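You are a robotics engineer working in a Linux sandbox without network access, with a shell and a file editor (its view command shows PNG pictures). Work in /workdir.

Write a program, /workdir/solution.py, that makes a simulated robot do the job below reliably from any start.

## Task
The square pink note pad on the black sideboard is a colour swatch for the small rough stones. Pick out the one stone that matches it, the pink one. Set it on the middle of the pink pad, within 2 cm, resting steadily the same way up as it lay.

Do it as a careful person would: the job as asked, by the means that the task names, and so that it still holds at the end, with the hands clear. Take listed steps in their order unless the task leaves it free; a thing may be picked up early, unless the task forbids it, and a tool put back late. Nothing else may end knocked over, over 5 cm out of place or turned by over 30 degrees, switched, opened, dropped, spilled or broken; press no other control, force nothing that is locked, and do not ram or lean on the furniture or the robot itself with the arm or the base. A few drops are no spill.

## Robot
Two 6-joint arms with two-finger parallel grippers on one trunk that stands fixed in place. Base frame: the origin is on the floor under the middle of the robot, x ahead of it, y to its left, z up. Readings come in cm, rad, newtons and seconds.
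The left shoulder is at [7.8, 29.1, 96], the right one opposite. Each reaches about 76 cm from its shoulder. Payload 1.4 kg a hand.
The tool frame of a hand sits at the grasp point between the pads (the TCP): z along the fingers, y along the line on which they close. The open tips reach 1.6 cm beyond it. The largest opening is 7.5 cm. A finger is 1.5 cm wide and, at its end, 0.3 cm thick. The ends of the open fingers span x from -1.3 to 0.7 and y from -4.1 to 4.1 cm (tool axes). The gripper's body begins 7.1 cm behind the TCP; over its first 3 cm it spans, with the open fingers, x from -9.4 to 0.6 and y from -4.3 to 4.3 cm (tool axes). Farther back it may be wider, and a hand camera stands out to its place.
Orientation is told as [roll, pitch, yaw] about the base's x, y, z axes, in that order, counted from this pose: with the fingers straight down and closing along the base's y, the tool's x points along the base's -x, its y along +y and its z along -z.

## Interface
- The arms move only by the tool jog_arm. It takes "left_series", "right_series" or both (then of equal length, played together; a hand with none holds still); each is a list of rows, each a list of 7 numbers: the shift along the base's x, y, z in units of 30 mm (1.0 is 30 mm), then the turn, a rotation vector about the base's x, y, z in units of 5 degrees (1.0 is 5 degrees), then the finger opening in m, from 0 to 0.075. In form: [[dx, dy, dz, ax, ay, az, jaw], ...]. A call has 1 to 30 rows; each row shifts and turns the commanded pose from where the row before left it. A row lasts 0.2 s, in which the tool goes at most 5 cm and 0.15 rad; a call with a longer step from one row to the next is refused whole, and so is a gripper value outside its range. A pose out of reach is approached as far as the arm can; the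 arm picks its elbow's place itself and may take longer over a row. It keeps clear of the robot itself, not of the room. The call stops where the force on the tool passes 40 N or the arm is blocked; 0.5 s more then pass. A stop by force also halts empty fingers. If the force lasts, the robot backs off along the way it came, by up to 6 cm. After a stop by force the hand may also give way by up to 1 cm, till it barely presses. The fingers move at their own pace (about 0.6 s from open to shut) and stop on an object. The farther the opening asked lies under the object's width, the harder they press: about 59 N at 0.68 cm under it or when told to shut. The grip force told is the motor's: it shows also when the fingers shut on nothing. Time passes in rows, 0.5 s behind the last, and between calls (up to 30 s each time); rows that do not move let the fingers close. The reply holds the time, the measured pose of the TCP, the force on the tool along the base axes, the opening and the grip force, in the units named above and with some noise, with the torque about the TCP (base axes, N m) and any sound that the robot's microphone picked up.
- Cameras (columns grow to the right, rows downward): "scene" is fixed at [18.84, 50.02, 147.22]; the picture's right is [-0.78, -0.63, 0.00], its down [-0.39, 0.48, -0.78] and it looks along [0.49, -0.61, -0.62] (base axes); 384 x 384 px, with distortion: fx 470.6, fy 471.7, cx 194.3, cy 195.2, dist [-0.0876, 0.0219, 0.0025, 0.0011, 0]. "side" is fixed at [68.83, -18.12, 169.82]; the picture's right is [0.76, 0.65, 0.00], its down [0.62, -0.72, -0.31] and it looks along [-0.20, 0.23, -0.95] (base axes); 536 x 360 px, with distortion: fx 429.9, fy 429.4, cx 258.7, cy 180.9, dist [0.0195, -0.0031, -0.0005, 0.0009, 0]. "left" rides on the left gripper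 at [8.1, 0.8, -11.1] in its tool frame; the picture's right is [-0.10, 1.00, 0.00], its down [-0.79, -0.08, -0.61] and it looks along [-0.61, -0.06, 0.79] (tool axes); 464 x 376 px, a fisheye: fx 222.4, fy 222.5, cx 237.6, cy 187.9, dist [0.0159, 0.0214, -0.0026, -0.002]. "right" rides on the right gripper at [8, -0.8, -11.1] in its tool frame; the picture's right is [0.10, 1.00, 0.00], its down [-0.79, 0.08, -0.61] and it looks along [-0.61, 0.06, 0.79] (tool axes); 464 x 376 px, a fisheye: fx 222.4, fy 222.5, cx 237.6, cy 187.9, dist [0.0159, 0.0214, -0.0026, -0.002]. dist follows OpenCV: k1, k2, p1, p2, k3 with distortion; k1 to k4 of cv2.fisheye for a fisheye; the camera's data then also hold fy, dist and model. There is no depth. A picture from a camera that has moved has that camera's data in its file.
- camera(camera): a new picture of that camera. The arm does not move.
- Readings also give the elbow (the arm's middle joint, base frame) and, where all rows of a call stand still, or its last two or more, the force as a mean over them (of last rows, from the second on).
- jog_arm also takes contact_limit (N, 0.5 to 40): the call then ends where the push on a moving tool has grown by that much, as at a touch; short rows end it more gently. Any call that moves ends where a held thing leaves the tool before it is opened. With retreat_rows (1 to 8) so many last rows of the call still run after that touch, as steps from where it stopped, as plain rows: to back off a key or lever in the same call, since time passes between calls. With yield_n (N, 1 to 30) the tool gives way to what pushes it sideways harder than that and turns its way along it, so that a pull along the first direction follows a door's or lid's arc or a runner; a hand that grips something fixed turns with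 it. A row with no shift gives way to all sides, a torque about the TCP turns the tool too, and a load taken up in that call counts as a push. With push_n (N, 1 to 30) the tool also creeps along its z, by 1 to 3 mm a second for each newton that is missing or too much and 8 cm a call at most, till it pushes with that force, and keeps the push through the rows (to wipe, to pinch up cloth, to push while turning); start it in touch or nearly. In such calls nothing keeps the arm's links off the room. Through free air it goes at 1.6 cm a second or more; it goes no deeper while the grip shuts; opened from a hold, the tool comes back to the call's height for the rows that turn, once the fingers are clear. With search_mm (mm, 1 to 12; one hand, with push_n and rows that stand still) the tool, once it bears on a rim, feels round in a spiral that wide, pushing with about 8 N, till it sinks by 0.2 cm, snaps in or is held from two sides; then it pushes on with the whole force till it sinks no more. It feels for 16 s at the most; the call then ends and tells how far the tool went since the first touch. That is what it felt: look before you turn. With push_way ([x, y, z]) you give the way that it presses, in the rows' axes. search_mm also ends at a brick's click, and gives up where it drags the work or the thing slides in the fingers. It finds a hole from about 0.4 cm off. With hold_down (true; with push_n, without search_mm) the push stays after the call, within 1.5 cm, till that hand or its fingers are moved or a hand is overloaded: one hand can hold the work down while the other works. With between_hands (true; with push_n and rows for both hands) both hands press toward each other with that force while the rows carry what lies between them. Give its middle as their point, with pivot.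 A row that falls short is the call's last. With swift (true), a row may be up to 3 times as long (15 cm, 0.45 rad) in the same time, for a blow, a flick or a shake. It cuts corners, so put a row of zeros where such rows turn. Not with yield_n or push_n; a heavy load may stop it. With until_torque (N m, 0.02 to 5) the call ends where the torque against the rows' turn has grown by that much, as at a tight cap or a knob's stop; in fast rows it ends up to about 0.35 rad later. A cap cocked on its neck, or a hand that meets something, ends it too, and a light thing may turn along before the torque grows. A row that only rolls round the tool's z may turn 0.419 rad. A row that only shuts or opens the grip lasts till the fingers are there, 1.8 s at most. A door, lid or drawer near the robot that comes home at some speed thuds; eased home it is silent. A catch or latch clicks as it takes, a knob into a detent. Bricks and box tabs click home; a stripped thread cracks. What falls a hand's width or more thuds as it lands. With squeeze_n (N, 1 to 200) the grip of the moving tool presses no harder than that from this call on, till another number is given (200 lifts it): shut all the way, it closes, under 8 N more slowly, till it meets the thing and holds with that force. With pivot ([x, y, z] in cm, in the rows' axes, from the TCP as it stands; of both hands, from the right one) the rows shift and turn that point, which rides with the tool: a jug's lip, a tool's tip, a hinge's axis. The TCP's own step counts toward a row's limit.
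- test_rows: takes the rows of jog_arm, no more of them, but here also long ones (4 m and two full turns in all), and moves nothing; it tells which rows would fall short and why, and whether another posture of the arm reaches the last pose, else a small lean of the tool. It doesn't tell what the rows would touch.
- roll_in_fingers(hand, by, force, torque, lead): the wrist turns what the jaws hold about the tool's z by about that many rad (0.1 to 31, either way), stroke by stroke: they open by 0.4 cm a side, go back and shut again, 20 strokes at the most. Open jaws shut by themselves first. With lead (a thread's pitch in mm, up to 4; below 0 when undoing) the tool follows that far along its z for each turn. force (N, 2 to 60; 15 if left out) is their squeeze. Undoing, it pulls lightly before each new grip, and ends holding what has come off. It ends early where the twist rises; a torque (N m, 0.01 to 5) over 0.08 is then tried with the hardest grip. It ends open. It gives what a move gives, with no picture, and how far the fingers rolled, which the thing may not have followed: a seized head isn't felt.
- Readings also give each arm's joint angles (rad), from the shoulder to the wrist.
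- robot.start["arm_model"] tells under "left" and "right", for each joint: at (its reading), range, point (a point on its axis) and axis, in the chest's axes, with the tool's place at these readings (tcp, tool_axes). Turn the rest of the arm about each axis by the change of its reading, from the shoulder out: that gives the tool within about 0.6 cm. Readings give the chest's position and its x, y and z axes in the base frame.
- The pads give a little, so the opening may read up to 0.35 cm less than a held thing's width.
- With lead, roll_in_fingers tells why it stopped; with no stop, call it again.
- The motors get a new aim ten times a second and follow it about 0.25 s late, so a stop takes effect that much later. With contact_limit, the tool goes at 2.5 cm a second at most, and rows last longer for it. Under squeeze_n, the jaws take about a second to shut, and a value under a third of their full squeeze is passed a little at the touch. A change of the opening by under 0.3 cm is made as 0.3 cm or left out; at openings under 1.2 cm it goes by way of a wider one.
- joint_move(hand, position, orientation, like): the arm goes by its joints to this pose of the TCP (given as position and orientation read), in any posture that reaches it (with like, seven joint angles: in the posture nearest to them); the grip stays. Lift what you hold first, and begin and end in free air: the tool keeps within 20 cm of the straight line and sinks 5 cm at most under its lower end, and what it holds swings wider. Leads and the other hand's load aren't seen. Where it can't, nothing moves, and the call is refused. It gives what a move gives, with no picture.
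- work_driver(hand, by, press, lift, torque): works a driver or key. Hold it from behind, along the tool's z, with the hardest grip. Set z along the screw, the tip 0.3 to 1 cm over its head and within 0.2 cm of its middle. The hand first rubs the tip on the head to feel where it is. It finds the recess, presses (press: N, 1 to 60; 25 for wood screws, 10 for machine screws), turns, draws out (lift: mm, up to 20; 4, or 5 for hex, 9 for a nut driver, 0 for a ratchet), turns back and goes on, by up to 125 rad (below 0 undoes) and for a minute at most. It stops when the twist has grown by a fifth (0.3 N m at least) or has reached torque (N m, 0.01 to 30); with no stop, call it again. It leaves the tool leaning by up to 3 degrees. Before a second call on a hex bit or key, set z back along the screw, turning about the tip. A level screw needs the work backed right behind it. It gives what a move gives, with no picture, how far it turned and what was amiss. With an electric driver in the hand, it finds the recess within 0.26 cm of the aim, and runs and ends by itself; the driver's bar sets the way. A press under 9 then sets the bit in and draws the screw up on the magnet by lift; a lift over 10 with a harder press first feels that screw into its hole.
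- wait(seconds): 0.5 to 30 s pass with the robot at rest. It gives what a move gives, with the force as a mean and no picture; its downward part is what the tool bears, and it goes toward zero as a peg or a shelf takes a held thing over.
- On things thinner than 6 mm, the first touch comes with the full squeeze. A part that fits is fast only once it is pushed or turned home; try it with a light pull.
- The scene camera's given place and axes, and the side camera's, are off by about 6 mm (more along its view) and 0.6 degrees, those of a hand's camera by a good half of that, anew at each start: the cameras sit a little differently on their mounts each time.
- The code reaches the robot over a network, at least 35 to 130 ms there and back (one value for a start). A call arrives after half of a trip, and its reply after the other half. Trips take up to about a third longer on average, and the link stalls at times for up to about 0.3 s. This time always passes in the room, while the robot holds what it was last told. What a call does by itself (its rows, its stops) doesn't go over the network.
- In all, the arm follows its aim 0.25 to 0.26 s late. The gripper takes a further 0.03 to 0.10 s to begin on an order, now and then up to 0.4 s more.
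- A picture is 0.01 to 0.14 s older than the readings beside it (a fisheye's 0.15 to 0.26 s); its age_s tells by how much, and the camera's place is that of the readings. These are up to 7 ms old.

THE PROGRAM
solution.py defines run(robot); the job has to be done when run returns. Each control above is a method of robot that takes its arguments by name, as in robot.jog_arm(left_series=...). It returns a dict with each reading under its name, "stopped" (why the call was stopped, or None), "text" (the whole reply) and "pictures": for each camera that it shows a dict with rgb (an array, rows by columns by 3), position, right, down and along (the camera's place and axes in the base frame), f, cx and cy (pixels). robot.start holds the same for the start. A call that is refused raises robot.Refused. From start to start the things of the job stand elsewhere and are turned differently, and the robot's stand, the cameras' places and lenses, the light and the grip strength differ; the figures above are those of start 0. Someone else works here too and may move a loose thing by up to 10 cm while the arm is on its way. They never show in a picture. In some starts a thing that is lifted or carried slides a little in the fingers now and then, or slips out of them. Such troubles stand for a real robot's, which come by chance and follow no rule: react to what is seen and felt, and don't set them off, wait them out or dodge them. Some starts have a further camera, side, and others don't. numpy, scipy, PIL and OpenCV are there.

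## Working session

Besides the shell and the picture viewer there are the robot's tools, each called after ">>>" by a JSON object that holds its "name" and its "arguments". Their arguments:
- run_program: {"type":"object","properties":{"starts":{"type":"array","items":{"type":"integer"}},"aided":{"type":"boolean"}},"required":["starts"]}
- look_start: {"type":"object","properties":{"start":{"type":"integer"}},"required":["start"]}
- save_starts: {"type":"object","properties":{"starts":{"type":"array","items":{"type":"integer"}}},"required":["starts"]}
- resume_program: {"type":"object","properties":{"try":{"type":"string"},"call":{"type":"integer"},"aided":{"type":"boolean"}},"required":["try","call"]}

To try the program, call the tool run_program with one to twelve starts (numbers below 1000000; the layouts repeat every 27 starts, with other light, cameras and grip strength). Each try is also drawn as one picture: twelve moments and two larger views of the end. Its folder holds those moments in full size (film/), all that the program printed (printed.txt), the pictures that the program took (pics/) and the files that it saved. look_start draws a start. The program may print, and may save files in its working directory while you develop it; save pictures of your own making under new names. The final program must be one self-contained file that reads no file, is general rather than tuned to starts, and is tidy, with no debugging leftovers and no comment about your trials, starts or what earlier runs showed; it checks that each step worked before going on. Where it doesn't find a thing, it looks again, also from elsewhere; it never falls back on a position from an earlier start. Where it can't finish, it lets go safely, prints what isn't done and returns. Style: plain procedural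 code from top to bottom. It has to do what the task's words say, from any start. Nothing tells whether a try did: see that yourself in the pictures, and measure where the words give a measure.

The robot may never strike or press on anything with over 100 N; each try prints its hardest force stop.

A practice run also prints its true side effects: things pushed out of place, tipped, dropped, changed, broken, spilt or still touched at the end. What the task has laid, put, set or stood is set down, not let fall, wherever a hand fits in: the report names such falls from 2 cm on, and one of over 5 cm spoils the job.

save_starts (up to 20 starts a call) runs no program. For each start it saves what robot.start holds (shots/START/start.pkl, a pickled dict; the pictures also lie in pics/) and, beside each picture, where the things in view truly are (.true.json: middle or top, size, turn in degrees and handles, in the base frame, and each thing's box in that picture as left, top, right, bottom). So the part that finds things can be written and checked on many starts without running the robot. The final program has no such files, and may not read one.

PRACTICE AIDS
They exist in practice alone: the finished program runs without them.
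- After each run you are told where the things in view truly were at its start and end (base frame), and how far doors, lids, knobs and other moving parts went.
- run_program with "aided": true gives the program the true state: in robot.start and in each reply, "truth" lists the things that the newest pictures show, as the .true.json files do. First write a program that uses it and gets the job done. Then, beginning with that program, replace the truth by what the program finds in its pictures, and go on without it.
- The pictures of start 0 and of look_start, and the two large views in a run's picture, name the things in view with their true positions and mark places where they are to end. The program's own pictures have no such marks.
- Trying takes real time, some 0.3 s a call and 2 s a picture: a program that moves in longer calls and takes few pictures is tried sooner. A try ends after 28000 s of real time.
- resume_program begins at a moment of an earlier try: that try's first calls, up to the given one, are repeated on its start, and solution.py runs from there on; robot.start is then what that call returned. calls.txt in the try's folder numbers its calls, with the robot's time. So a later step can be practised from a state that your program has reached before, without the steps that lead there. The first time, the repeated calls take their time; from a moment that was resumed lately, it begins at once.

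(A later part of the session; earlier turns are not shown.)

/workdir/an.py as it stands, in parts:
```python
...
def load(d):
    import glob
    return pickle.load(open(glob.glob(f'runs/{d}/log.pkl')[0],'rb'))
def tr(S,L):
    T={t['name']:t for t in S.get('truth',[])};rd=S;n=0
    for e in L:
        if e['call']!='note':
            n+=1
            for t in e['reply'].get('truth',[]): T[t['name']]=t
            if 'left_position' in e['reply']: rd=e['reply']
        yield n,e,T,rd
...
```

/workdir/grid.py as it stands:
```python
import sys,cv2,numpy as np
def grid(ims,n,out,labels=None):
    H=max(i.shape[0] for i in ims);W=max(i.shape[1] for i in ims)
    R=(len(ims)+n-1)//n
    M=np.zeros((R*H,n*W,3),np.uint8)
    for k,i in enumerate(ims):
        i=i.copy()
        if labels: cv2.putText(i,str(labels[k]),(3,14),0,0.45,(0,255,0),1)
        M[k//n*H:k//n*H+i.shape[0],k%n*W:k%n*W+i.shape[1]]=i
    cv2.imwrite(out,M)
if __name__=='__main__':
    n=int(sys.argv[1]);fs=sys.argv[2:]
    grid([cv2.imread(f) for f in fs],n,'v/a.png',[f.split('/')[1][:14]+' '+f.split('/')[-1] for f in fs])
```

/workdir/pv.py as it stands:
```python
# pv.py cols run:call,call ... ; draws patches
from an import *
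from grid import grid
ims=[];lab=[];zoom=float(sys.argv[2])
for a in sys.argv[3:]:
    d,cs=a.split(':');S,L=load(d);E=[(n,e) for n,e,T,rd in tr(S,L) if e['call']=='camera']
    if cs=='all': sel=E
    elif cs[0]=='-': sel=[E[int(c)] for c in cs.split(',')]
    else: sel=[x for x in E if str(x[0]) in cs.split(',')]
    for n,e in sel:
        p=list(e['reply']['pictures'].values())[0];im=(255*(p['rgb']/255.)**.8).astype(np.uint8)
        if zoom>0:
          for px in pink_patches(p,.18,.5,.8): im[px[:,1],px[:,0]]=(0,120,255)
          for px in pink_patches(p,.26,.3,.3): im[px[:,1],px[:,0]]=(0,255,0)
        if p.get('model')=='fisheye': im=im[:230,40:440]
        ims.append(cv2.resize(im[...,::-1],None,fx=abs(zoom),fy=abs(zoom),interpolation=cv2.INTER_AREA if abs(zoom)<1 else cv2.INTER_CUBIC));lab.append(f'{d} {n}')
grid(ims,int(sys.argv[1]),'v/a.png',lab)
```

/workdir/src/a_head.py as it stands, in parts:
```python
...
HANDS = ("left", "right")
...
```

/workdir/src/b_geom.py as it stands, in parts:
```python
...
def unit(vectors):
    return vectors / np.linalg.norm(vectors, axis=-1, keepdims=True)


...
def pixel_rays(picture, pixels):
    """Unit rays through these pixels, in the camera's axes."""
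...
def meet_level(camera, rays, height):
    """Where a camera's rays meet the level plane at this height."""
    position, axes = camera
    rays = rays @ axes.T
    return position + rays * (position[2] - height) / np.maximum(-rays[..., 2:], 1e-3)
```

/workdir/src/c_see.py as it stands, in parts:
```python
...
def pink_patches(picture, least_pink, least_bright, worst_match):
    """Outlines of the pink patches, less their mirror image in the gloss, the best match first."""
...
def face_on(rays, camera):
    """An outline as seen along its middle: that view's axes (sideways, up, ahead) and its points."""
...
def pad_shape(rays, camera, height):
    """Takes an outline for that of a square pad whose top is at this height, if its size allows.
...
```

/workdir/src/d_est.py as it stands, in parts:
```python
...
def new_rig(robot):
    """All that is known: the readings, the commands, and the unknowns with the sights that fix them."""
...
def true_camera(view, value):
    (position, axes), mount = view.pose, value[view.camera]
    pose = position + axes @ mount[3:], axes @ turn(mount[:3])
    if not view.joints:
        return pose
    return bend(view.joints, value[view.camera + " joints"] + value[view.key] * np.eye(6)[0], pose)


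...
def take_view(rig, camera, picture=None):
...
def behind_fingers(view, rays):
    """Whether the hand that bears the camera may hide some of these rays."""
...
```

```bash
cd /workdir; python an.py 015_start26 c | grep -n deliver | head -12; python an.py 015_start0 j 18 45
```

```text
6:23 camera left do_job/transfer/deliver/take_view
7:25 camera left do_job/transfer/deliver/take_view
8:27 camera left do_job/transfer/deliver/take_view
24:104 camera left do_job/transfer/deliver/take_view
25:108 camera left do_job/transfer/deliver/take_view
26:110 camera left do_job/transfer/deliver/take_view
32:144 camera left do_job/transfer/deliver/take_view
33:146 camera left do_job/transfer/deliver/take_view
34:148 camera left do_job/transfer/deliver/take_view
18 l transfer/pick/touch_down [65.5 16.5 83.2] t50 w 5.3 lag [-0.1  0.2 -0.7] st [66.4, 16.1, 83.5] 0  
19 l transfer/pick/touch_down [65.5 16.5 83.2] t50 w 5.3 lag [-0.2  0.2 -1.1] st [66.4, 16.1, 83.5] 0  
20 l transfer/pick/touch_down [65.6 16.6 83.1] t50 w 5.3 lag [-0.4  0.1 -1.4] st [66.4, 16.1, 83.5] 0  
21 l transfer/pick/touch_down [65.7 16.6 83.3] t50 w 5.3 lag [-0.0 -0.0 -0.1] st [66.4, 16.1, 83.5] 0  
22 l transfer/pick/set_jaw [65.7 16.6 83.3] t50 w 2.8 lag [-0.0  0.0 -0.1] st [66.4, 16.5, 83.5] 0  
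23 l transfer/deliver/rise/settle [66.3 16.4 87.5] t54 w 2.8 lag [ 0.2 -0.0  1.2] st [67.0, 16.4, 87.6] 4  
24 l transfer/deliver/settle [ 57.8 -13.2  87.3] t49 w 2.8 lag [-0.2 -0.1 -0.5] st [58.6, -12.9, 87.2] 1  
26 l transfer/deliver/touch_down/settle [ 61.7 -16.3  85.9] t64 w 2.8 lag [-0.1 -0.1 -0.3] st [62.6, -16.3, 85.8] 13  
27 l transfer/deliver/touch_down/settle [ 61.6 -16.5  86.6] t64 w 2.8 lag [ 0.2 -0.3  1.8] st [62.4, -16.4, 86.3] 13  
28 l transfer/deliver/touch_down [ 61.6 -16.5  86.4] t64 w 2.8 lag [ 0.2 -0.2  1.6] st [62.4, -16.5, 86.1] 13  
29 l transfer/deliver/touch_down [ 61.7 -16.6  86.9] t64 w 2.8 lag [ 0.1 -0.1  0.7] st [62.4, -16.5, 86.6] 13  
30 l transfer/deliver/touch_down [ 61.6 -16.5  86.5] t64 w 2.8 lag [ 0.1 -0.2  0.7] st [62.4, -16.5, 86.2] 13  
31 l transfer/deliver/touch_down [ 61.6 -16.5  86.8] t64 w 2.8 lag [ 0.1 -0.1 -0.0] st [62.4, -16.5, 86.5] 13  
32 l transfer/deliver/touch_down [ 61.6 -16.5  86.7] t64 w 2.8 lag [ 0.0 -0.0  0.1] st [62.3, -16.5, 86.5] 13  
33 l transfer/put_back/rise/settle [ 61.6 -16.5  87.3] t64 w 2.78 lag [ 0.1 -0.1  1.5] st [62.3, -16.4, 87.0] 13  
34 l transfer/put_back [66.2 16.1 87.6] t54 w 2.78 lag [0.3 0.3 1.1] st [67.0, 16.0, 87.6] 4  
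35 l transfer/put_back/touch_down/settle [65.7 16.3 84.8] t51 w 2.78 lag [ 0.2  0.2 -0.4] st [66.6, 16.2, 85.0] 1  
36 l transfer/put_back/touch_down/settle [66.0 16.5 84.9] t51 w 2.78 lag [ 0.2  0.1 -0.2] st [66.8, 16.4, 85.1] 1  
37 l transfer/put_back/touch_down/settle [66.0 16.6 85.2] t51 w 2.78 lag [ 0.5 -0.0  1.6] st [66.8, 16.5, 85.2] 1  
38 l transfer/put_back/touch_down [66.1 16.5 85.3] t51 w 2.78 lag [0.4 0.0 1.2] st [66.9, 16.5, 85.3] 1  
39 l transfer/put_back/touch_down [66.1 16.6 85.3] t51 w 2.78 lag [0.3 0.0 0.8] st [66.9, 16.5, 85.3] 1  
40 l transfer/put_back/touch_down [66.1 16.5 85.2] t51 w 2.78 lag [0.2 0.0 0.4] st [66.9, 16.5, 85.3] 1  
41 l transfer/put_back/touch_down [66.0 16.6 85.1] t51 w 2.78 lag [ 0.3 -0.0  0.2] st [66.8, 16.5, 85.2] 1  
42 l transfer/put_back/touch_down [66.1 16.6 85.1] t51 w 2.78 lag [ 0.1  0.0 -0.3] st [66.9, 16.5, 85.3] 1  
43 l transfer/put_back/touch_down [66.0 16.6 85.0] t51 w 2.78 lag [ 0.2  0.0 -0.5] st [66.9, 16.5, 85.1] 1  
44 l transfer/put_back/touch_down [65.9 16.6 84.4] t50 w 2.78 lag [ 0.1  0.0 -0.3] st [66.8, 16.5, 84.6] 1  
45 l transfer/put_back/touch_down [66.0 16.6 84.3] t50 w 2.78 lag [-0.0  0.1 -0.7] st [66.9, 16.5, 84.5] 1  
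```

```bash
cd /workdir; cat > jj.py <<'EOF'
from an import *
S,L=load(sys.argv[1]);lo,hi=map(int,sys.argv[2:4]);q0=None
for n,e,T,rd in tr(S,L):
    if lo<=n<=hi and e['call']=='jog_arm':
        h='left' if 'left_series' in e['args'] else 'right';q=np.degrees(rd[h+'_joint angles'])[[0,1,3,4,5,6]]
        if q0 is None: q0=q
        print(n,e['stack'].split('/')[-2][:10].ljust(10),'z %.2f cmd %.2f'%(rd[h+'_position'][2],e['command'][h][0][2]),'dq',q-q0,'F',np.array(rd[h+'_force']),'T',rd[h+'_ft_torque'],[tuple(T[k]['centre']) for k in T if 'quartz' in k][:1])
EOF
python jj.py 015_start0 26 32; echo; python jj.py 015_start0 12 21; echo; python jj.py 015_start11 12 19; echo; python jj.py 015_start26 12 19; echo; python jj.py 015_start26 51 55; echo; python jj.py 015_start26 68 76;echo; python jj.py 015_start26 176 184
```

```text
26 move       z 88.19 cmd 87.89 dq [0.0 0.0 0.0 0.0 0.0 0.0] F [-8.5  7.2  1.7] T [-0.02, -0.04, -0.06] [(64.7, 11.1, 83.5)]
27 move       z 88.85 cmd 90.61 dq [ 0.1 -0.2 -1.2  1.4  0.1 -0.1] F [-1.4  2.7 -1.3] T [-0.04, -0.02, 0.0] [(64.7, 11.1, 83.5)]
28 touch_down z 88.64 cmd 90.21 dq [ 0.2 -0.2 -0.6  0.7  0.1 -0.1] F [-0.9  0.8 -0.7] T [0.0, 0.02, -0.06] [(64.7, 11.1, 83.5)]
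29 touch_down z 89.16 cmd 89.81 dq [ 0.1 -0.2 -1.7  1.5  0.1 -0.1] F [ 0.6  0.0 -0.3] T [0.01, -0.03, -0.06] [(64.7, 11.1, 83.5)]
30 touch_down z 88.72 cmd 89.41 dq [ 0.1 -0.2 -1.0  1.1  0.1 -0.1] F [-1.2  1.2 -0.6] T [0.0, 0.01, -0.03] [(64.7, 11.1, 83.5)]
31 touch_down z 89.02 cmd 89.01 dq [ 0.1 -0.1 -1.7  1.7  0.1 -0.1] F [-3.8  4.4 -0.6] T [-0.02, -0.05, -0.03] [(64.7, 11.1, 83.5)]
32 touch_down z 88.94 cmd 89.02 dq [ 0.2 -0.1 -1.7  1.8  0.1 -0.1] F [ 0.6 -0.8  0.1] T [-0.07, -0.03, -0.01] [(64.7, 11.1, 83.5)]

12 move       z 87.93 cmd 86.82 dq [0.0 0.0 0.0 0.0 0.0 0.0] F [-0.6  0.6  2.4] T [0.04, 0.08, 0.04] [(69.0, 8.0, 83.7)]
13 touch_down z 87.46 cmd 86.42 dq [-0.1  0.3  0.6 -0.9  0.0  0.0] F [1.1 0.0 1.1] T [0.01, 0.05, 0.02] [(69.0, 8.0, 83.7)]
14 touch_down z 86.94 cmd 86.02 dq [-0.2  0.5  1.0 -1.0 -0.4  0.0] F [-3.5  0.2  0.8] T [0.0, -0.03, 0.05] [(69.0, 8.0, 83.7)]
15 touch_down z 86.50 cmd 85.62 dq [-0.2  1.0  1.0 -1.0 -0.4  0.0] F [-1.8 -1.0  2.4] T [0.01, 0.03, 0.03] [(69.0, 8.0, 83.7)]
16 touch_down z 86.10 cmd 85.22 dq [-0.2  1.3  1.0 -1.1 -0.4  0.0] F [-2.8 -0.1  0.2] T [-0.01, -0.04, 0.02] [(69.0, 8.0, 83.7)]
17 touch_down z 85.74 cmd 84.82 dq [-0.2  1.7  1.0 -1.2 -0.4  0.0] F [-3.1  0.1  0.8] T [-0.01, 0.0, 0.04] [(69.0, 8.0, 83.7)]
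18 touch_down z 85.14 cmd 84.42 dq [-0.2  2.3  1.1 -1.2 -0.4  0.0] F [-1.8  0.2  0.4] T [0.0, 0.04, 0.05] [(69.0, 8.0, 83.7)]
19 touch_down z 85.09 cmd 84.03 dq [-0.2  2.4  1.0 -1.4 -0.4  0.0] F [-4.9  0.7  1.8] T [0.0, 0.07, 0.05] [(69.0, 8.0, 83.7)]
20 touch_down z 85.06 cmd 83.63 dq [-0.3  2.6  0.9 -1.6 -0.4  0.0] F [-6.6  1.0  2.1] T [0.01, 0.03, 0.08] [(69.0, 8.0, 83.7)]
21 touch_down z 85.19 cmd 85.06 dq [-0.3  2.5  0.9 -1.7 -0.4  0.0] F [ 1.5 -1.1  0.6] T [0.0, 0.03, 0.01] [(69.0, 8.0, 83.7)]

12 move       z 86.81 cmd 85.77 dq [0.0 0.0 0.0 0.0 0.0 0.0] F [ 1.2 -1.1  2.4] T [0.04, 0.08, 0.0] [(69.0, -2.0, 83.7)]
13 touch_down z 86.58 cmd 85.37 dq [ 0.0  0.2  0.3 -0.5  0.0  0.0] F [-0.5 -1.3  2.4] T [0.03, 0.06, 0.03] [(69.0, -2.0, 83.7)]
14 touch_down z 86.01 cmd 84.97 dq [ 0.0  0.5  0.7 -0.9  0.0  0.1] F [-0.8 -0.5  2.6] T [0.03, 0.06, 0.01] [(69.0, -2.0, 83.7)]
15 touch_down z 85.76 cmd 84.57 dq [-0.1  0.7  0.9 -1.3  0.0  0.1] F [ 0.2 -0.9  3.3] T [0.06, 0.0, 0.0] [(69.0, -2.0, 83.7)]
16 touch_down z 85.67 cmd 84.17 dq [-0.1  0.8  0.9 -1.3  0.0  0.1] F [-4.1  1.6  1.6] T [0.0, -0.01, 0.01] [(69.0, -2.0, 83.7)]
17 touch_down z 85.54 cmd 83.77 dq [-0.1  1.1  0.6 -1.3  0.1  0.1] F [-6.8  3.0  2.0] T [-0.01, -0.04, 0.01] [(69.0, -2.0, 83.7)]
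18 touch_down z 85.75 cmd 85.54 dq [-0.1  1.0  0.4 -1.2  0.1  0.1] F [-0.3 -0.6  0.0] T [0.02, 0.04, -0.03] [(69.0, -2.0, 83.7)]
19 set_jaw    z 86.07 cmd 85.54 dq [-0.1  1.0  0.1 -1.7  0.0  0.1] F [ 2.6 -0.6  0.7] T [-0.02, -0.02, -0.02] [(69.0, -2.0, 83.7)]

12 move       z 87.14 cmd 86.18 dq [0.0 0.0 0.0 0.0 0.0 0.0] F [1.4 0.0 1.9] T [0.02, 0.09, 0.04] [(69.0, 3.0, 83.7)]
13 touch_down z 86.67 cmd 85.78 dq [ 0.1  0.4  0.2 -0.3  0.0  0.0] F [-1.8  0.8  1.1] T [0.03, 0.02, 0.0] [(69.0, 3.0, 83.7)]
14 touch_down z 86.38 cmd 85.38 dq [ 0.1  0.6  0.4 -0.6  0.0  0.0] F [-0.2 -0.2  1.6] T [0.01, 0.01, 0.04] [(69.0, 3.0, 83.7)]
15 touch_down z 86.16 cmd 84.98 dq [ 0.1  0.9  0.5 -1.0  0.0  0.0] F [ 0.2 -0.8  2.3] T [-0.05, 0.02, 0.02] [(69.0, 3.0, 83.7)]
16 touch_down z 86.01 cmd 84.58 dq [ 0.0  1.1  0.5 -1.3  0.0  0.0] F [-1.2  0.6  1.9] T [-0.02, 0.0, 0.03] [(69.0, 3.0, 83.7)]
17 touch_down z 85.92 cmd 84.18 dq [-0.1  1.2  0.5 -1.3 -0.1  0.1] F [-0.6 -0.2  2.9] T [0.02, -0.03, 0.0] [(69.0, 3.0, 83.7)]
18 touch_down z 86.01 cmd 85.92 dq [ 0.0  1.1  0.4 -1.3  0.0  0.1] F [-0.4  1.1  0.2] T [0.01, -0.03, 0.03] [(69.0, 3.0, 83.7)]
19 set_jaw    z 86.04 cmd 85.92 dq [ 0.0  1.1  0.5 -1.4  0.0  0.1] F [-0.6  1.2  0.4] T [0.04, 0.05, 0.02] [(69.0, 3.0, 83.7)]

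51 move       z 86.92 cmd 86.03 dq [0.0 0.0 0.0 0.0 0.0 0.0] F [ 0.7 -0.8  1.6] T [-0.01, 0.05, 0.02] [(69.0, 3.0, 83.7)]
52 touch_down z 86.41 cmd 85.63 dq [-0.1  0.2  0.6 -0.6 -0.2  0.0] F [-1.8  1.1  0.7] T [0.03, -0.01, 0.03] [(69.0, 3.0, 83.7)]
53 touch_down z 86.27 cmd 85.23 dq [-0.1  0.4  0.6 -0.8 -0.2 -0.1] F [0.3 0.5 1.9] T [-0.01, 0.06, 0.02] [(69.0, 3.0, 83.7)]
54 touch_down z 86.22 cmd 84.83 dq [ 0.0  0.5  0.6 -1.0 -0.1 -0.1] F [-2.0 -0.1  2.3] T [-0.01, 0.08, -0.02] [(69.0, 3.0, 83.7)]
55 touch_down z 86.34 cmd 86.22 dq [ 0.0  0.4  0.4 -0.7 -0.2 -0.1] F [0.0 0.4 0.9] T [0.02, 0.0, 0.0] [(69.0, 3.0, 83.7)]

69 move       z 86.38 cmd 85.98 dq [0.0 0.0 0.0 0.0 0.0 0.0] F [ 4.2 -1.9  1.0] T [0.01, 0.02, 0.02] [(69.0, 3.0, 83.7)]
70 move       z 86.56 cmd 88.17 dq [ 0.0 -0.1 -0.4  0.9  0.0 -0.1] F [-0.7  0.1 -2.6] T [-0.01, -0.01, 0.05] [(69.0, 3.0, 83.7)]
71 move       z 87.57 cmd 88.42 dq [-0.2 -0.2 -2.2  2.3 -0.1 -0.1] F [-2.9 -0.2 -1.4] T [0.01, -0.04, 0.04] [(69.0, 3.0, 83.7)]
72 move       z 87.54 cmd 87.86 dq [-0.2 -0.2 -1.9  1.7 -0.1 -0.1] F [ 5.1 -1.9  0.9] T [0.04, 0.05, 0.01] [(69.0, 3.0, 83.7)]
73 touch_down z 87.10 cmd 87.46 dq [-0.2 -0.2 -1.1  1.2 -0.1  0.0] F [0.4 0.1 0.5] T [0.0, -0.03, 0.06] [(69.0, 3.0, 83.7)]
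74 touch_down z 87.05 cmd 87.06 dq [-0.2 -0.2 -1.0  1.0 -0.1 -0.1] F [-0.1  0.0  0.1] T [-0.01, 0.0, 0.03] [(69.0, 3.0, 83.7)]
75 touch_down z 86.92 cmd 86.66 dq [-0.2 -0.2 -0.9  1.0 -0.1 -0.1] F [-3.9  1.2  0.8] T [-0.03, -0.04, 0.04] [(69.0, 3.0, 83.7)]
76 touch_down z 86.94 cmd 86.92 dq [-0.1 -0.1 -0.9  1.0 -0.1  0.0] F [-6.6  1.7  0.0] T [-0.01, -0.03, 0.03] [(69.0, 3.0, 83.7)]

177 move       z 86.41 cmd 85.92 dq [0.0 0.0 0.0 0.0 0.0 0.0] F [10.4 -3.0  1.2] T [-0.02, 0.12, 0.01] [(69.0, 3.0, 83.7)]
178 move       z 86.90 cmd 88.05 dq [-0.3 -0.8  0.5  0.2 -0.1  0.0] F [ 7.5 -3.0 -0.4] T [0.02, 0.0, 0.04] [(69.0, 3.0, 83.7)]
179 touch_down z 87.06 cmd 87.65 dq [-0.4 -0.8  0.1  0.5 -0.1  0.0] F [ 6.2 -2.2  0.3] T [0.02, 0.03, 0.05] [(69.0, 3.0, 83.7)]
180 touch_down z 87.11 cmd 87.25 dq [-0.4 -0.8  0.0  0.8 -0.1  0.0] F [ 0.1  0.5 -0.6] T [0.02, 0.0, 0.03] [(69.0, 3.0, 83.7)]
181 touch_down z 86.74 cmd 86.85 dq [-0.4 -0.7  0.7  0.0 -0.1  0.0] F [ 2.9 -0.2  0.1] T [-0.03, 0.0, 0.08] [(69.0, 3.0, 83.7)]
182 touch_down z 86.69 cmd 86.45 dq [-0.4 -0.6  0.4  0.5 -0.1  0.0] F [-1.7  0.1 -0.6] T [-0.02, 0.04, 0.05] [(69.0, 3.0, 83.7)]
183 touch_down z 86.64 cmd 86.05 dq [-0.4 -0.6  0.5  0.3 -0.1  0.0] F [ 2.2 -1.0  0.8] T [0.02, 0.02, 0.04] [(69.0, 3.0, 83.7)]
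184 touch_down z 86.61 cmd 86.64 dq [-0.2  0.3 -1.1  1.0 -0.1  0.0] F [ 3.1 -1.0  0.5] T [0.01, 0.03, 0.0] [(69.0, 3.0, 83.7)]
```

```bash
cd /workdir; python pv.py 3 1 015_start26:3,7,9,11,23,104 015_start11:11 015_start0:25 015_start24:-3
```

```text
(no output)
```

View /workdir/v/a.png

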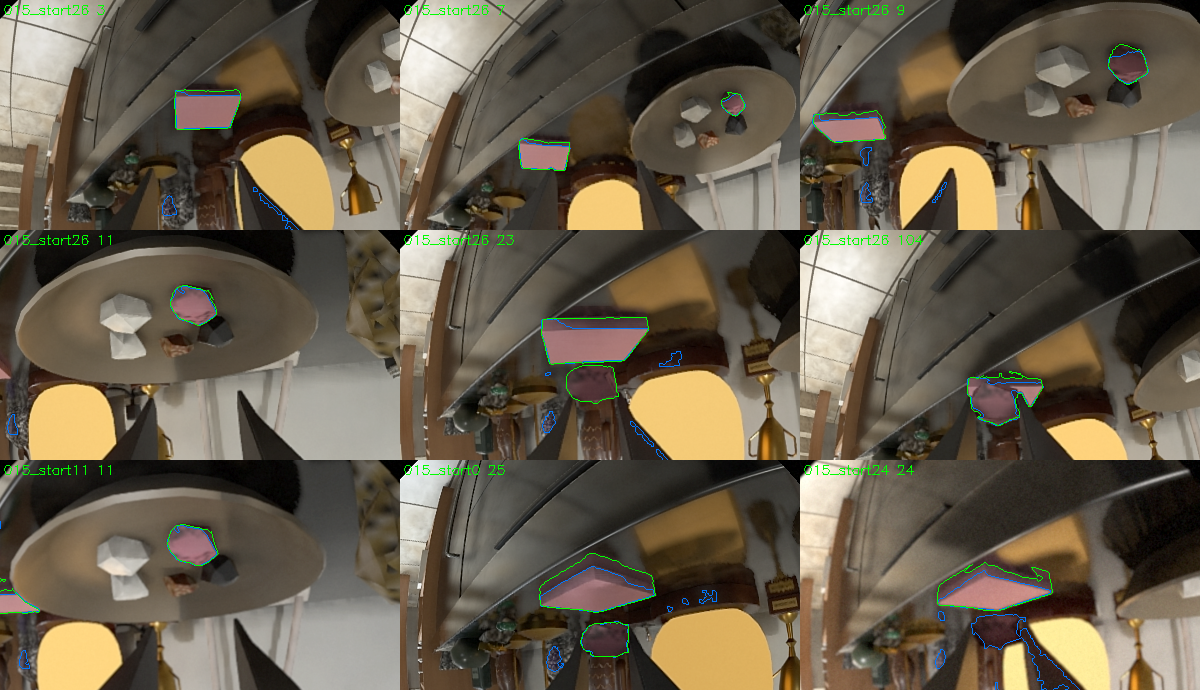

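```bash
cd /workdir; cp solution.py v3_dev.py; cat > solution.py <<'EOF'
import numpy as np
np.set_printoptions(precision=1,suppress=True,linewidth=200,floatmode='fixed')
def run(robot):
    r=robot.start;q0=np.degrees(r['left_joint angles']);p0=np.array(r['left_position'])
    for i in range(8):
        r=robot.jog_arm(left_series=[[-0.075/3,0.03/3,-0.4/3,0.03,0.07,0,0.053]]+[[0]*6+[0.053]]*3)
        print(i,np.array(r['left_position'])-p0,(np.degrees(r['left_joint angles'])-q0)[[1,3,4,5,6]],r['left_force'],r['left_ft_torque'])
EOF
sed -n 15,19p runs/015_start11/calls.txt | cut -c1-150
```

```text
15 27.6 s jog_arm
16 29.0 s jog_arm
17 30.4 s jog_arm
18 31.6 s jog_arm
19 36.6 s jog_arm
```

>>> {"name": "resume_program", "arguments": {"try": "runs/015_start11", "call": 17}}

```text
start 11: the program ran to its end; ended at 41 s after 8 calls; force stops 0; side effects: stone dish is still touched; picture: runs/016_start11/film.png
truly, at the start (base frame, cm): rhodonite stone middle [66.4, 6.1, 83.5], turned -144.0 degrees; sticky notes middle [62.3, -17.0, 82.5], turned -145.0 degrees; quartz stone middle [64.7, 1.1, 83.5], turned -72.0 degrees; malachite stone middle [59.5, -40.0, 82.9], turned -90.0 degrees; quartz stone middle [69.0, -2.0, 83.7], turned 0.0 degrees; coral piece middle [63.4, 21.3, 86.8], turned -90.0 degrees
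truly, at the end (base frame, cm): rhodonite stone middle [66.4, 6.1, 83.5], turned -144.0 degrees; sticky notes middle [62.3, -17.0, 82.5], turned -145.0 degrees; stone dish middle [69.0, 2.5, 83.9], turned -90.0 degrees; obsidian stone middle [71.6, 6.1, 83.6], turned 144.0 degrees; quartz stone middle [65.0, 0.9, 83.5], turned -59.0 degrees; agate stone middle [73.3, 1.1, 83.4], turned 72.0 degrees; quartz stone middle [69.0, -2.0, 83.7], turned 0.0 degrees; coral piece middle [63.4, 21.3, 86.8], turned -90.0 degrees; ornament stand middle [88.0, 5.0, 97.4], turned -90.0 degrees; brass trophy middle [85.0, -10.0, 89.8], turned -80.0 degrees; salt lamp middle [76.0, -22.5, 92.2], turned -90.0 degrees; document folder middle [74.0, 41.0, 83.7], turned -88.0 degrees; pile of bulletins middle [73.9, 41.1, 86.3], turned -93.0 degrees; salt lamp cord middle [91.9, -22.0, 83.1]; salt lamp switch middle [76.6, -30.2, 85.4], turned to 50.0 degrees (shut 0.0, open 50.0); malachite stone middle [59.5, -40.0, 82.9], turned -90.0 degrees
truly, parts that move: salt lamp switch turns from 0 (shut) to 50 (open) degrees: 50 at the start, 50 to 50 on the way, 50 at the end; black sideboard top drawer slides from 0 (shut) to 280 (open) mm: 0 at the start, 0 to 0 on the way, 0 at the end
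0 [ 0.1 -0.1 -0.1] [ 0.2 -0.1 -0.5  0.0  0.0] [-1.2, -0.2, 3.5] [0.01, 0.05, 0.02]
1 [ 0.2  0.0 -0.2] [ 0.5 -0.2 -0.7 -0.2 -0.2] [-6.2, 3.5, 2.2] [-0.05, -0.03, 0.07]
2 [ 0.2  0.2 -0.7] [ 0.8  0.1 -1.0 -0.4 -0.1] [-4.7, 2.4, 2.1] [0.02, 0.07, 0.04]
3 [ 0.3  0.0 -0.7] [ 1.0 -0.2 -1.1 -0.3 -0.1] [-3.5, 1.5, 2.8] [0.01, 0.02, -0.02]
4 [ 0.4  0.0 -0.7] [ 1.1 -0.2 -1.7 -0.4  0.1] [-6.0, 2.5, 4.0] [-0.04, 0.0, 0.02]
5 [ 0.5 -0.0 -0.7] [ 1.4 -0.3 -2.1 -0.4  0.1] [-0.9, 0.4, 4.1] [-0.04, 0.06, 0.0]
6 [ 0.6 -0.1 -0.8] [ 1.5 -0.3 -2.5 -0.4  0.1] [-5.3, 1.6, 3.7] [-0.04, 0.03, -0.04]
7 [ 0.7 -0.2 -0.8] [ 1.8 -0.5 -3.0 -0.6  0.1] [-6.6, 2.7, 4.5] [-0.08, -0.04, -0.03]
```

>>> {"name": "resume_program", "arguments": {"try": "runs/015_start26", "call": 17}}

```text
start 26: the program ran to its end; ended at 44 s after 8 calls; force stops 0; side effects: stone dish is still touched; quartz is still touched; picture: runs/017_start26/film.png
truly, at the start (base frame, cm): rhodonite stone middle [66.4, 11.1, 83.5], turned -144.0 degrees; sticky notes middle [60.8, -17.0, 82.5], turned -52.0 degrees; coral piece middle [63.4, 26.3, 86.8], turned -90.0 degrees
truly, at the end (base frame, cm): rhodonite stone middle [66.4, 11.1, 83.5], turned -144.0 degrees; sticky notes middle [60.8, -17.0, 82.5], turned -52.0 degrees; stone dish middle [69.0, 7.5, 83.9], turned -90.0 degrees; quartz stone middle [65.0, 5.7, 83.5], turned -59.0 degrees; obsidian stone middle [71.6, 11.1, 83.6], turned 144.0 degrees; quartz stone middle [69.0, 3.0, 83.7], turned 0.0 degrees; agate stone middle [73.3, 6.1, 83.4], turned 72.0 degrees; coral piece middle [63.4, 26.3, 86.8], turned -90.0 degrees; ornament stand middle [88.0, 10.0, 97.4], turned -90.0 degrees; brass trophy middle [85.0, -5.0,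 89.8], turned -80.0 degrees; salt lamp middle [76.0, -17.5, 92.2], turned -90.0 degrees; document folder middle [74.0, 46.0, 83.7], turned -88.0 degrees; pile of bulletins middle [73.9, 46.1, 86.3], turned -93.0 degrees; salt lamp cord middle [91.9, -17.0, 83.1]; malachite stone middle [59.5, -35.0, 82.9], turned -90.0 degrees; black sideboard top drawer middle [70.2, -22.5, 60.6], slid to 0.0 (shut 0.0, open 28.0)
truly, parts that move: black sideboard top drawer slides from 0 (shut) to 280 (open) mm: 0 at the start, 0 to 0 on the way, 0 at the end
0 [-0.3  0.1 -1.3] [ 1.1  0.0  0.4  0.1 -0.1] [-5.1, 2.1, 1.0] [-0.01, 0.0, 0.03]
1 [-0.3  0.1 -1.3] [ 1.1  0.0  0.2  0.1 -0.1] [0.8, -1.1, 1.2] [0.0, 0.07, 0.06]
2 [-0.2  0.1 -1.3] [ 1.2 -0.1  0.1  0.2 -0.1] [-5.8, 1.1, 2.4] [-0.05, 0.08, 0.05]
3 [-0.0  0.0 -1.4] [ 1.5 -0.1 -0.7  0.2 -0.1] [-3.6, 1.9, 3.1] [-0.02, -0.02, -0.02]
4 [ 0.2 -0.0 -1.4] [ 1.8 -0.3 -1.1  0.1 -0.1] [-2.7, 0.9, 3.2] [-0.03, 0.01, -0.03]
5 [ 0.4 -0.1 -1.4] [ 2.1 -0.8 -1.1  0.0 -0.1] [-2.5, 0.9, 2.9] [-0.06, 0.02, 0.01]
6 [ 0.5 -0.1 -1.4] [ 2.3 -0.9 -1.4  0.0 -0.1] [-2.8, 0.5, 4.1] [-0.03, 0.02, 0.01]
7 [ 0.6 -0.1 -1.4] [ 2.5 -0.9 -2.1  0.0 -0.1] [-4.5, 0.8, 4.7] [-0.07, -0.03, 0.01]
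```

```bash
cd /workdir; cat > why.py <<'EOF'
from an import *
import glob
np.set_printoptions(precision=2)
W=[]
for a in sys.argv[1:]:
  for f in sorted(glob.glob('runs/'+a)):
    d=f[5:];S,L=load(d);rig=new_rig(SimpleNamespace(start=S));out=[]
    for n,e,T,rd in tr(S,L):
        if e['call']!='camera' or e['args']['camera'] not in HANDS or 'pad' not in e['latest']: continue
        h=e['args']['camera'];rig.reading=rd;p=e['reply']['pictures'][h];v=take_view(rig,h,p);val=dict(e['value']);val[v.key]=np.zeros(1);cam=true_camera(v,val);pad=val[e['latest']['pad']];st=val[e['latest']['stone']]
        for px in pink_patches(p,.18,.5,.8):
            rays=pixel_rays(p,px)
            if unit(rays.mean(0))@(unit(pad[:3]-cam[0])@cam[1])<np.cos(.12): continue
            frame,points=face_on(rays,cam);top=meet_level(cam,rays,pad[2])[:,:2].astype(np.float32);m,sides,yaw=cv2.minAreaRect(top)
            if not pad_shape(rays,cam,pad[2]) or behind_fingers(v,rays):
                print(d,n,e['stack'].split('/')[-3:-1],'sides',np.array(sides),'w %.1f'%(np.ptp(points[:,0])*np.linalg.norm(np.r_[m,pad[2]]-cam[0])),'whole %.2f'%(cv2.contourArea(points)/cv2.contourArea(cv2.convexHull(points))),'behind',behind_fingers(v,rays))
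            break
        if 'pick' in e['stack']:
          for px in pink_patches(p,.26,.15,.35):
            rays=pixel_rays(p,px)
            if unit(rays.mean(0))@(unit(st-cam[0])@cam[1])>np.cos(.05):
                out.append('%.2f'%(np.ptp(face_on(rays,cam)[1][:,0])*np.linalg.norm(st-cam[0])))
    print(d,'widths',out[:9])
EOF
python why.py '015_*' | grep -v "start26 1[0-9][0-9]" ; python an.py 015_start26 j 212 222; python - <<'EOF'
import sys;sys.argv=['']
exec(open('/workdir/an.py').read().split("if __name__")[0])
S,L=load('015_start26')
for n,e,T,rd in tr(S,L):
    if e['call']=='jog_arm' and rd['stopped']: print(n,len(e['args']['left_series']),rd['text'][:900])
EOF
```

```text
015_start0 7 ['pick', 'measure'] sides [8.35 9.02] w 10.2 whole 0.96 behind True
015_start0 58 ['pick', 'measure'] sides [8.08 8.81] w 9.9 whole 0.94 behind True
015_start0 widths ['2.71', '2.92', '2.99', '2.72', '2.94', '2.98']
015_start11 7 ['pick', 'measure'] sides [7.91 8.61] w 8.7 whole 0.96 behind True
015_start11 11 ['pick', 'measure'] sides [8.17 9.16] w 9.8 whole 0.88 behind False
015_start11 27 ['pick', 'measure'] sides [7.90 8.32] w 8.8 whole 0.95 behind True
015_start11 widths ['2.95', '2.91', '3.44', '2.82', '2.90', '3.13']
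015_start21 7 ['pick', 'measure'] sides [ 7.90 10.06] w 8.3 whole 0.93 behind True
015_start21 widths ['2.91', '2.85', '3.25']
015_start24 7 ['pick', 'measure'] sides [8.19 8.12] w 10.4 whole 0.96 behind True
015_start24 widths ['2.76', '2.72', '3.29']
015_start26 7 ['pick', 'measure'] sides [7.72 9.18] w 8.2 whole 0.89 behind True
015_start26 9 ['pick', 'measure'] sides [ 8.06 10.15] w 9.1 whole 0.84 behind False
015_start26 23 ['transfer', 'deliver'] sides [7.98 9.91] w 9.2 whole 0.86 behind False
015_start26 25 ['transfer', 'deliver'] sides [8.03 9.84] w 9.3 whole 0.86 behind False
015_start26 27 ['transfer', 'deliver'] sides [8.13 9.97] w 9.3 whole 0.86 behind False
015_start26 46 ['pick', 'measure'] sides [7.93 9.26] w 8.5 whole 0.87 behind True
015_start26 48 ['pick', 'measure'] sides [ 8.19 10.10] w 9.4 whole 0.85 behind False
015_start26 64 ['pick', 'measure'] sides [7.91 9.30] w 8.5 whole 0.87 behind True
015_start26 66 ['pick', 'measure'] sides [8.25 9.51] w 9.4 whole 0.88 behind False
015_start26 85 ['pick', 'measure'] sides [7.91 9.29] w 8.5 whole 0.87 behind True
015_start26 87 ['pick', 'measure'] sides [8.04 9.28] w 9.2 whole 0.87 behind False
015_start26 225 ['survey', 'measure'] sides [7.78 9.06] w 8.1 whole 0.90 behind True
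015_start26 widths ['2.70', '2.80', '3.11', '2.80', '2.86', '3.16', '2.84', '2.87', '3.19']
015_start9 7 ['pick', 'measure'] sides [8.06 9.67] w 8.6 whole 0.94 behind True
015_start9 widths ['3.07', '2.99', '3.30']
212 l transfer/pick/touch_down [64.9 10.3 83.8] t50 w 5.28 lag [-0.3  0.4 -1.0] st [66.4, 10.4, 83.5] 0  
213 l transfer/pick/touch_down [65.1 10.2 83.7] t50 w 5.28 lag [-0.6  0.5 -1.4] st [66.4, 10.4, 83.5] 0  
214 l transfer/pick/touch_down [65.2 10.1 84.0] t50 w 5.28 lag [-0.1  0.1 -0.3] st [66.4, 10.4, 83.5] 0  
215 l transfer/pick/set_jaw [65.1 10.1 84.0] t50 w 2.8 lag [-0.1  0.2 -0.3] st [66.4, 10.4, 83.5] 0  
216 l transfer/deliver/rise/settle [65.8  9.9 87.7] t53 w 2.8 lag [ 0.2 -0.1  1.7] st [67.0, 10.2, 87.1] 3  
217 l transfer/deliver/rise/settle [65.7  9.9 88.0] t53 w 2.8 lag [ 0.2 -0.1  2.1] st [66.9, 10.2, 87.4] 3  
218 l transfer/deliver/rise/settle [65.8  9.8 88.7] t53 w 2.8 lag [ 0.2 -0.1  1.8] st [67.1, 10.2, 88.0] 3  
219 l transfer/deliver/settle [59.0 -8.9 88.1] t51 w 0.0 lag [-2.6 -5.8 -0.5] st [57.8, -2.4, 83.1] 117 stopped in row 19 (left hand): the held thing left the tool; 
220 l transfer/set_jaw [59.0 -8.9 88.1] t51 w 5.28 lag [ 0.0 -0.0  0.0] st [57.8, -2.4, 83.1] 117  
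221 l transfer/rise/settle [59.3 -9.1 93.7] t55 w 5.28 lag [ 0.1 -0.1  1.3] st [57.8, -2.4, 83.1] 117  
222 l survey/measure [50.5 -9.3 96.5] t39 w 5.28 lag [-0.1 -0.1 -0.5] st [57.8, -2.4, 83.1] 117  
219 29 clock: 399.7
left_position: [59.54, -9.02, 88.97]
left_orientation: [-0.038, -0.92, -0.56]
left_force: [0.6, -0.2, 0.4]
left_ft_torque: [-0.01, -0.02, -0.03]
left_gripper_width: 0.0
left_gripper_force: 19.6
left_joint angles: [0.632, 1.033, 0.0, 0.876, 0.312, 1.59, 0.044]
left_elbow: [25.9, 15.39, 109.52]
right_position: [25.99, -29.91, 102.2]
right_orientation: [-0.007, -0.017, 0.004]
right_force: [0.9, 0.3, -0.9]
right_ft_torque: [-0.01, 0.01, -0.02]
right_gripper_width: 7.49
right_gripper_force: 0.1
right_joint angles: [0.009, -0.11, 0.0, 1.759, 1.475, 1.578, 0.005]
right_elbow: [5.11, -30.0, 122.21]
left joints allow a turn about the tool's z of: [2.094, -1.92]
chest position: [-0.0, -0.01, 95.99]
chest axes: [[1.0, 0.0, 0.0], [0.0, 1.0, 0.0], [0.0, 0.0, 1.0]]
stopped in row 19 (left hand): the held thing left the tool; the commanded pose is now the measured one
```

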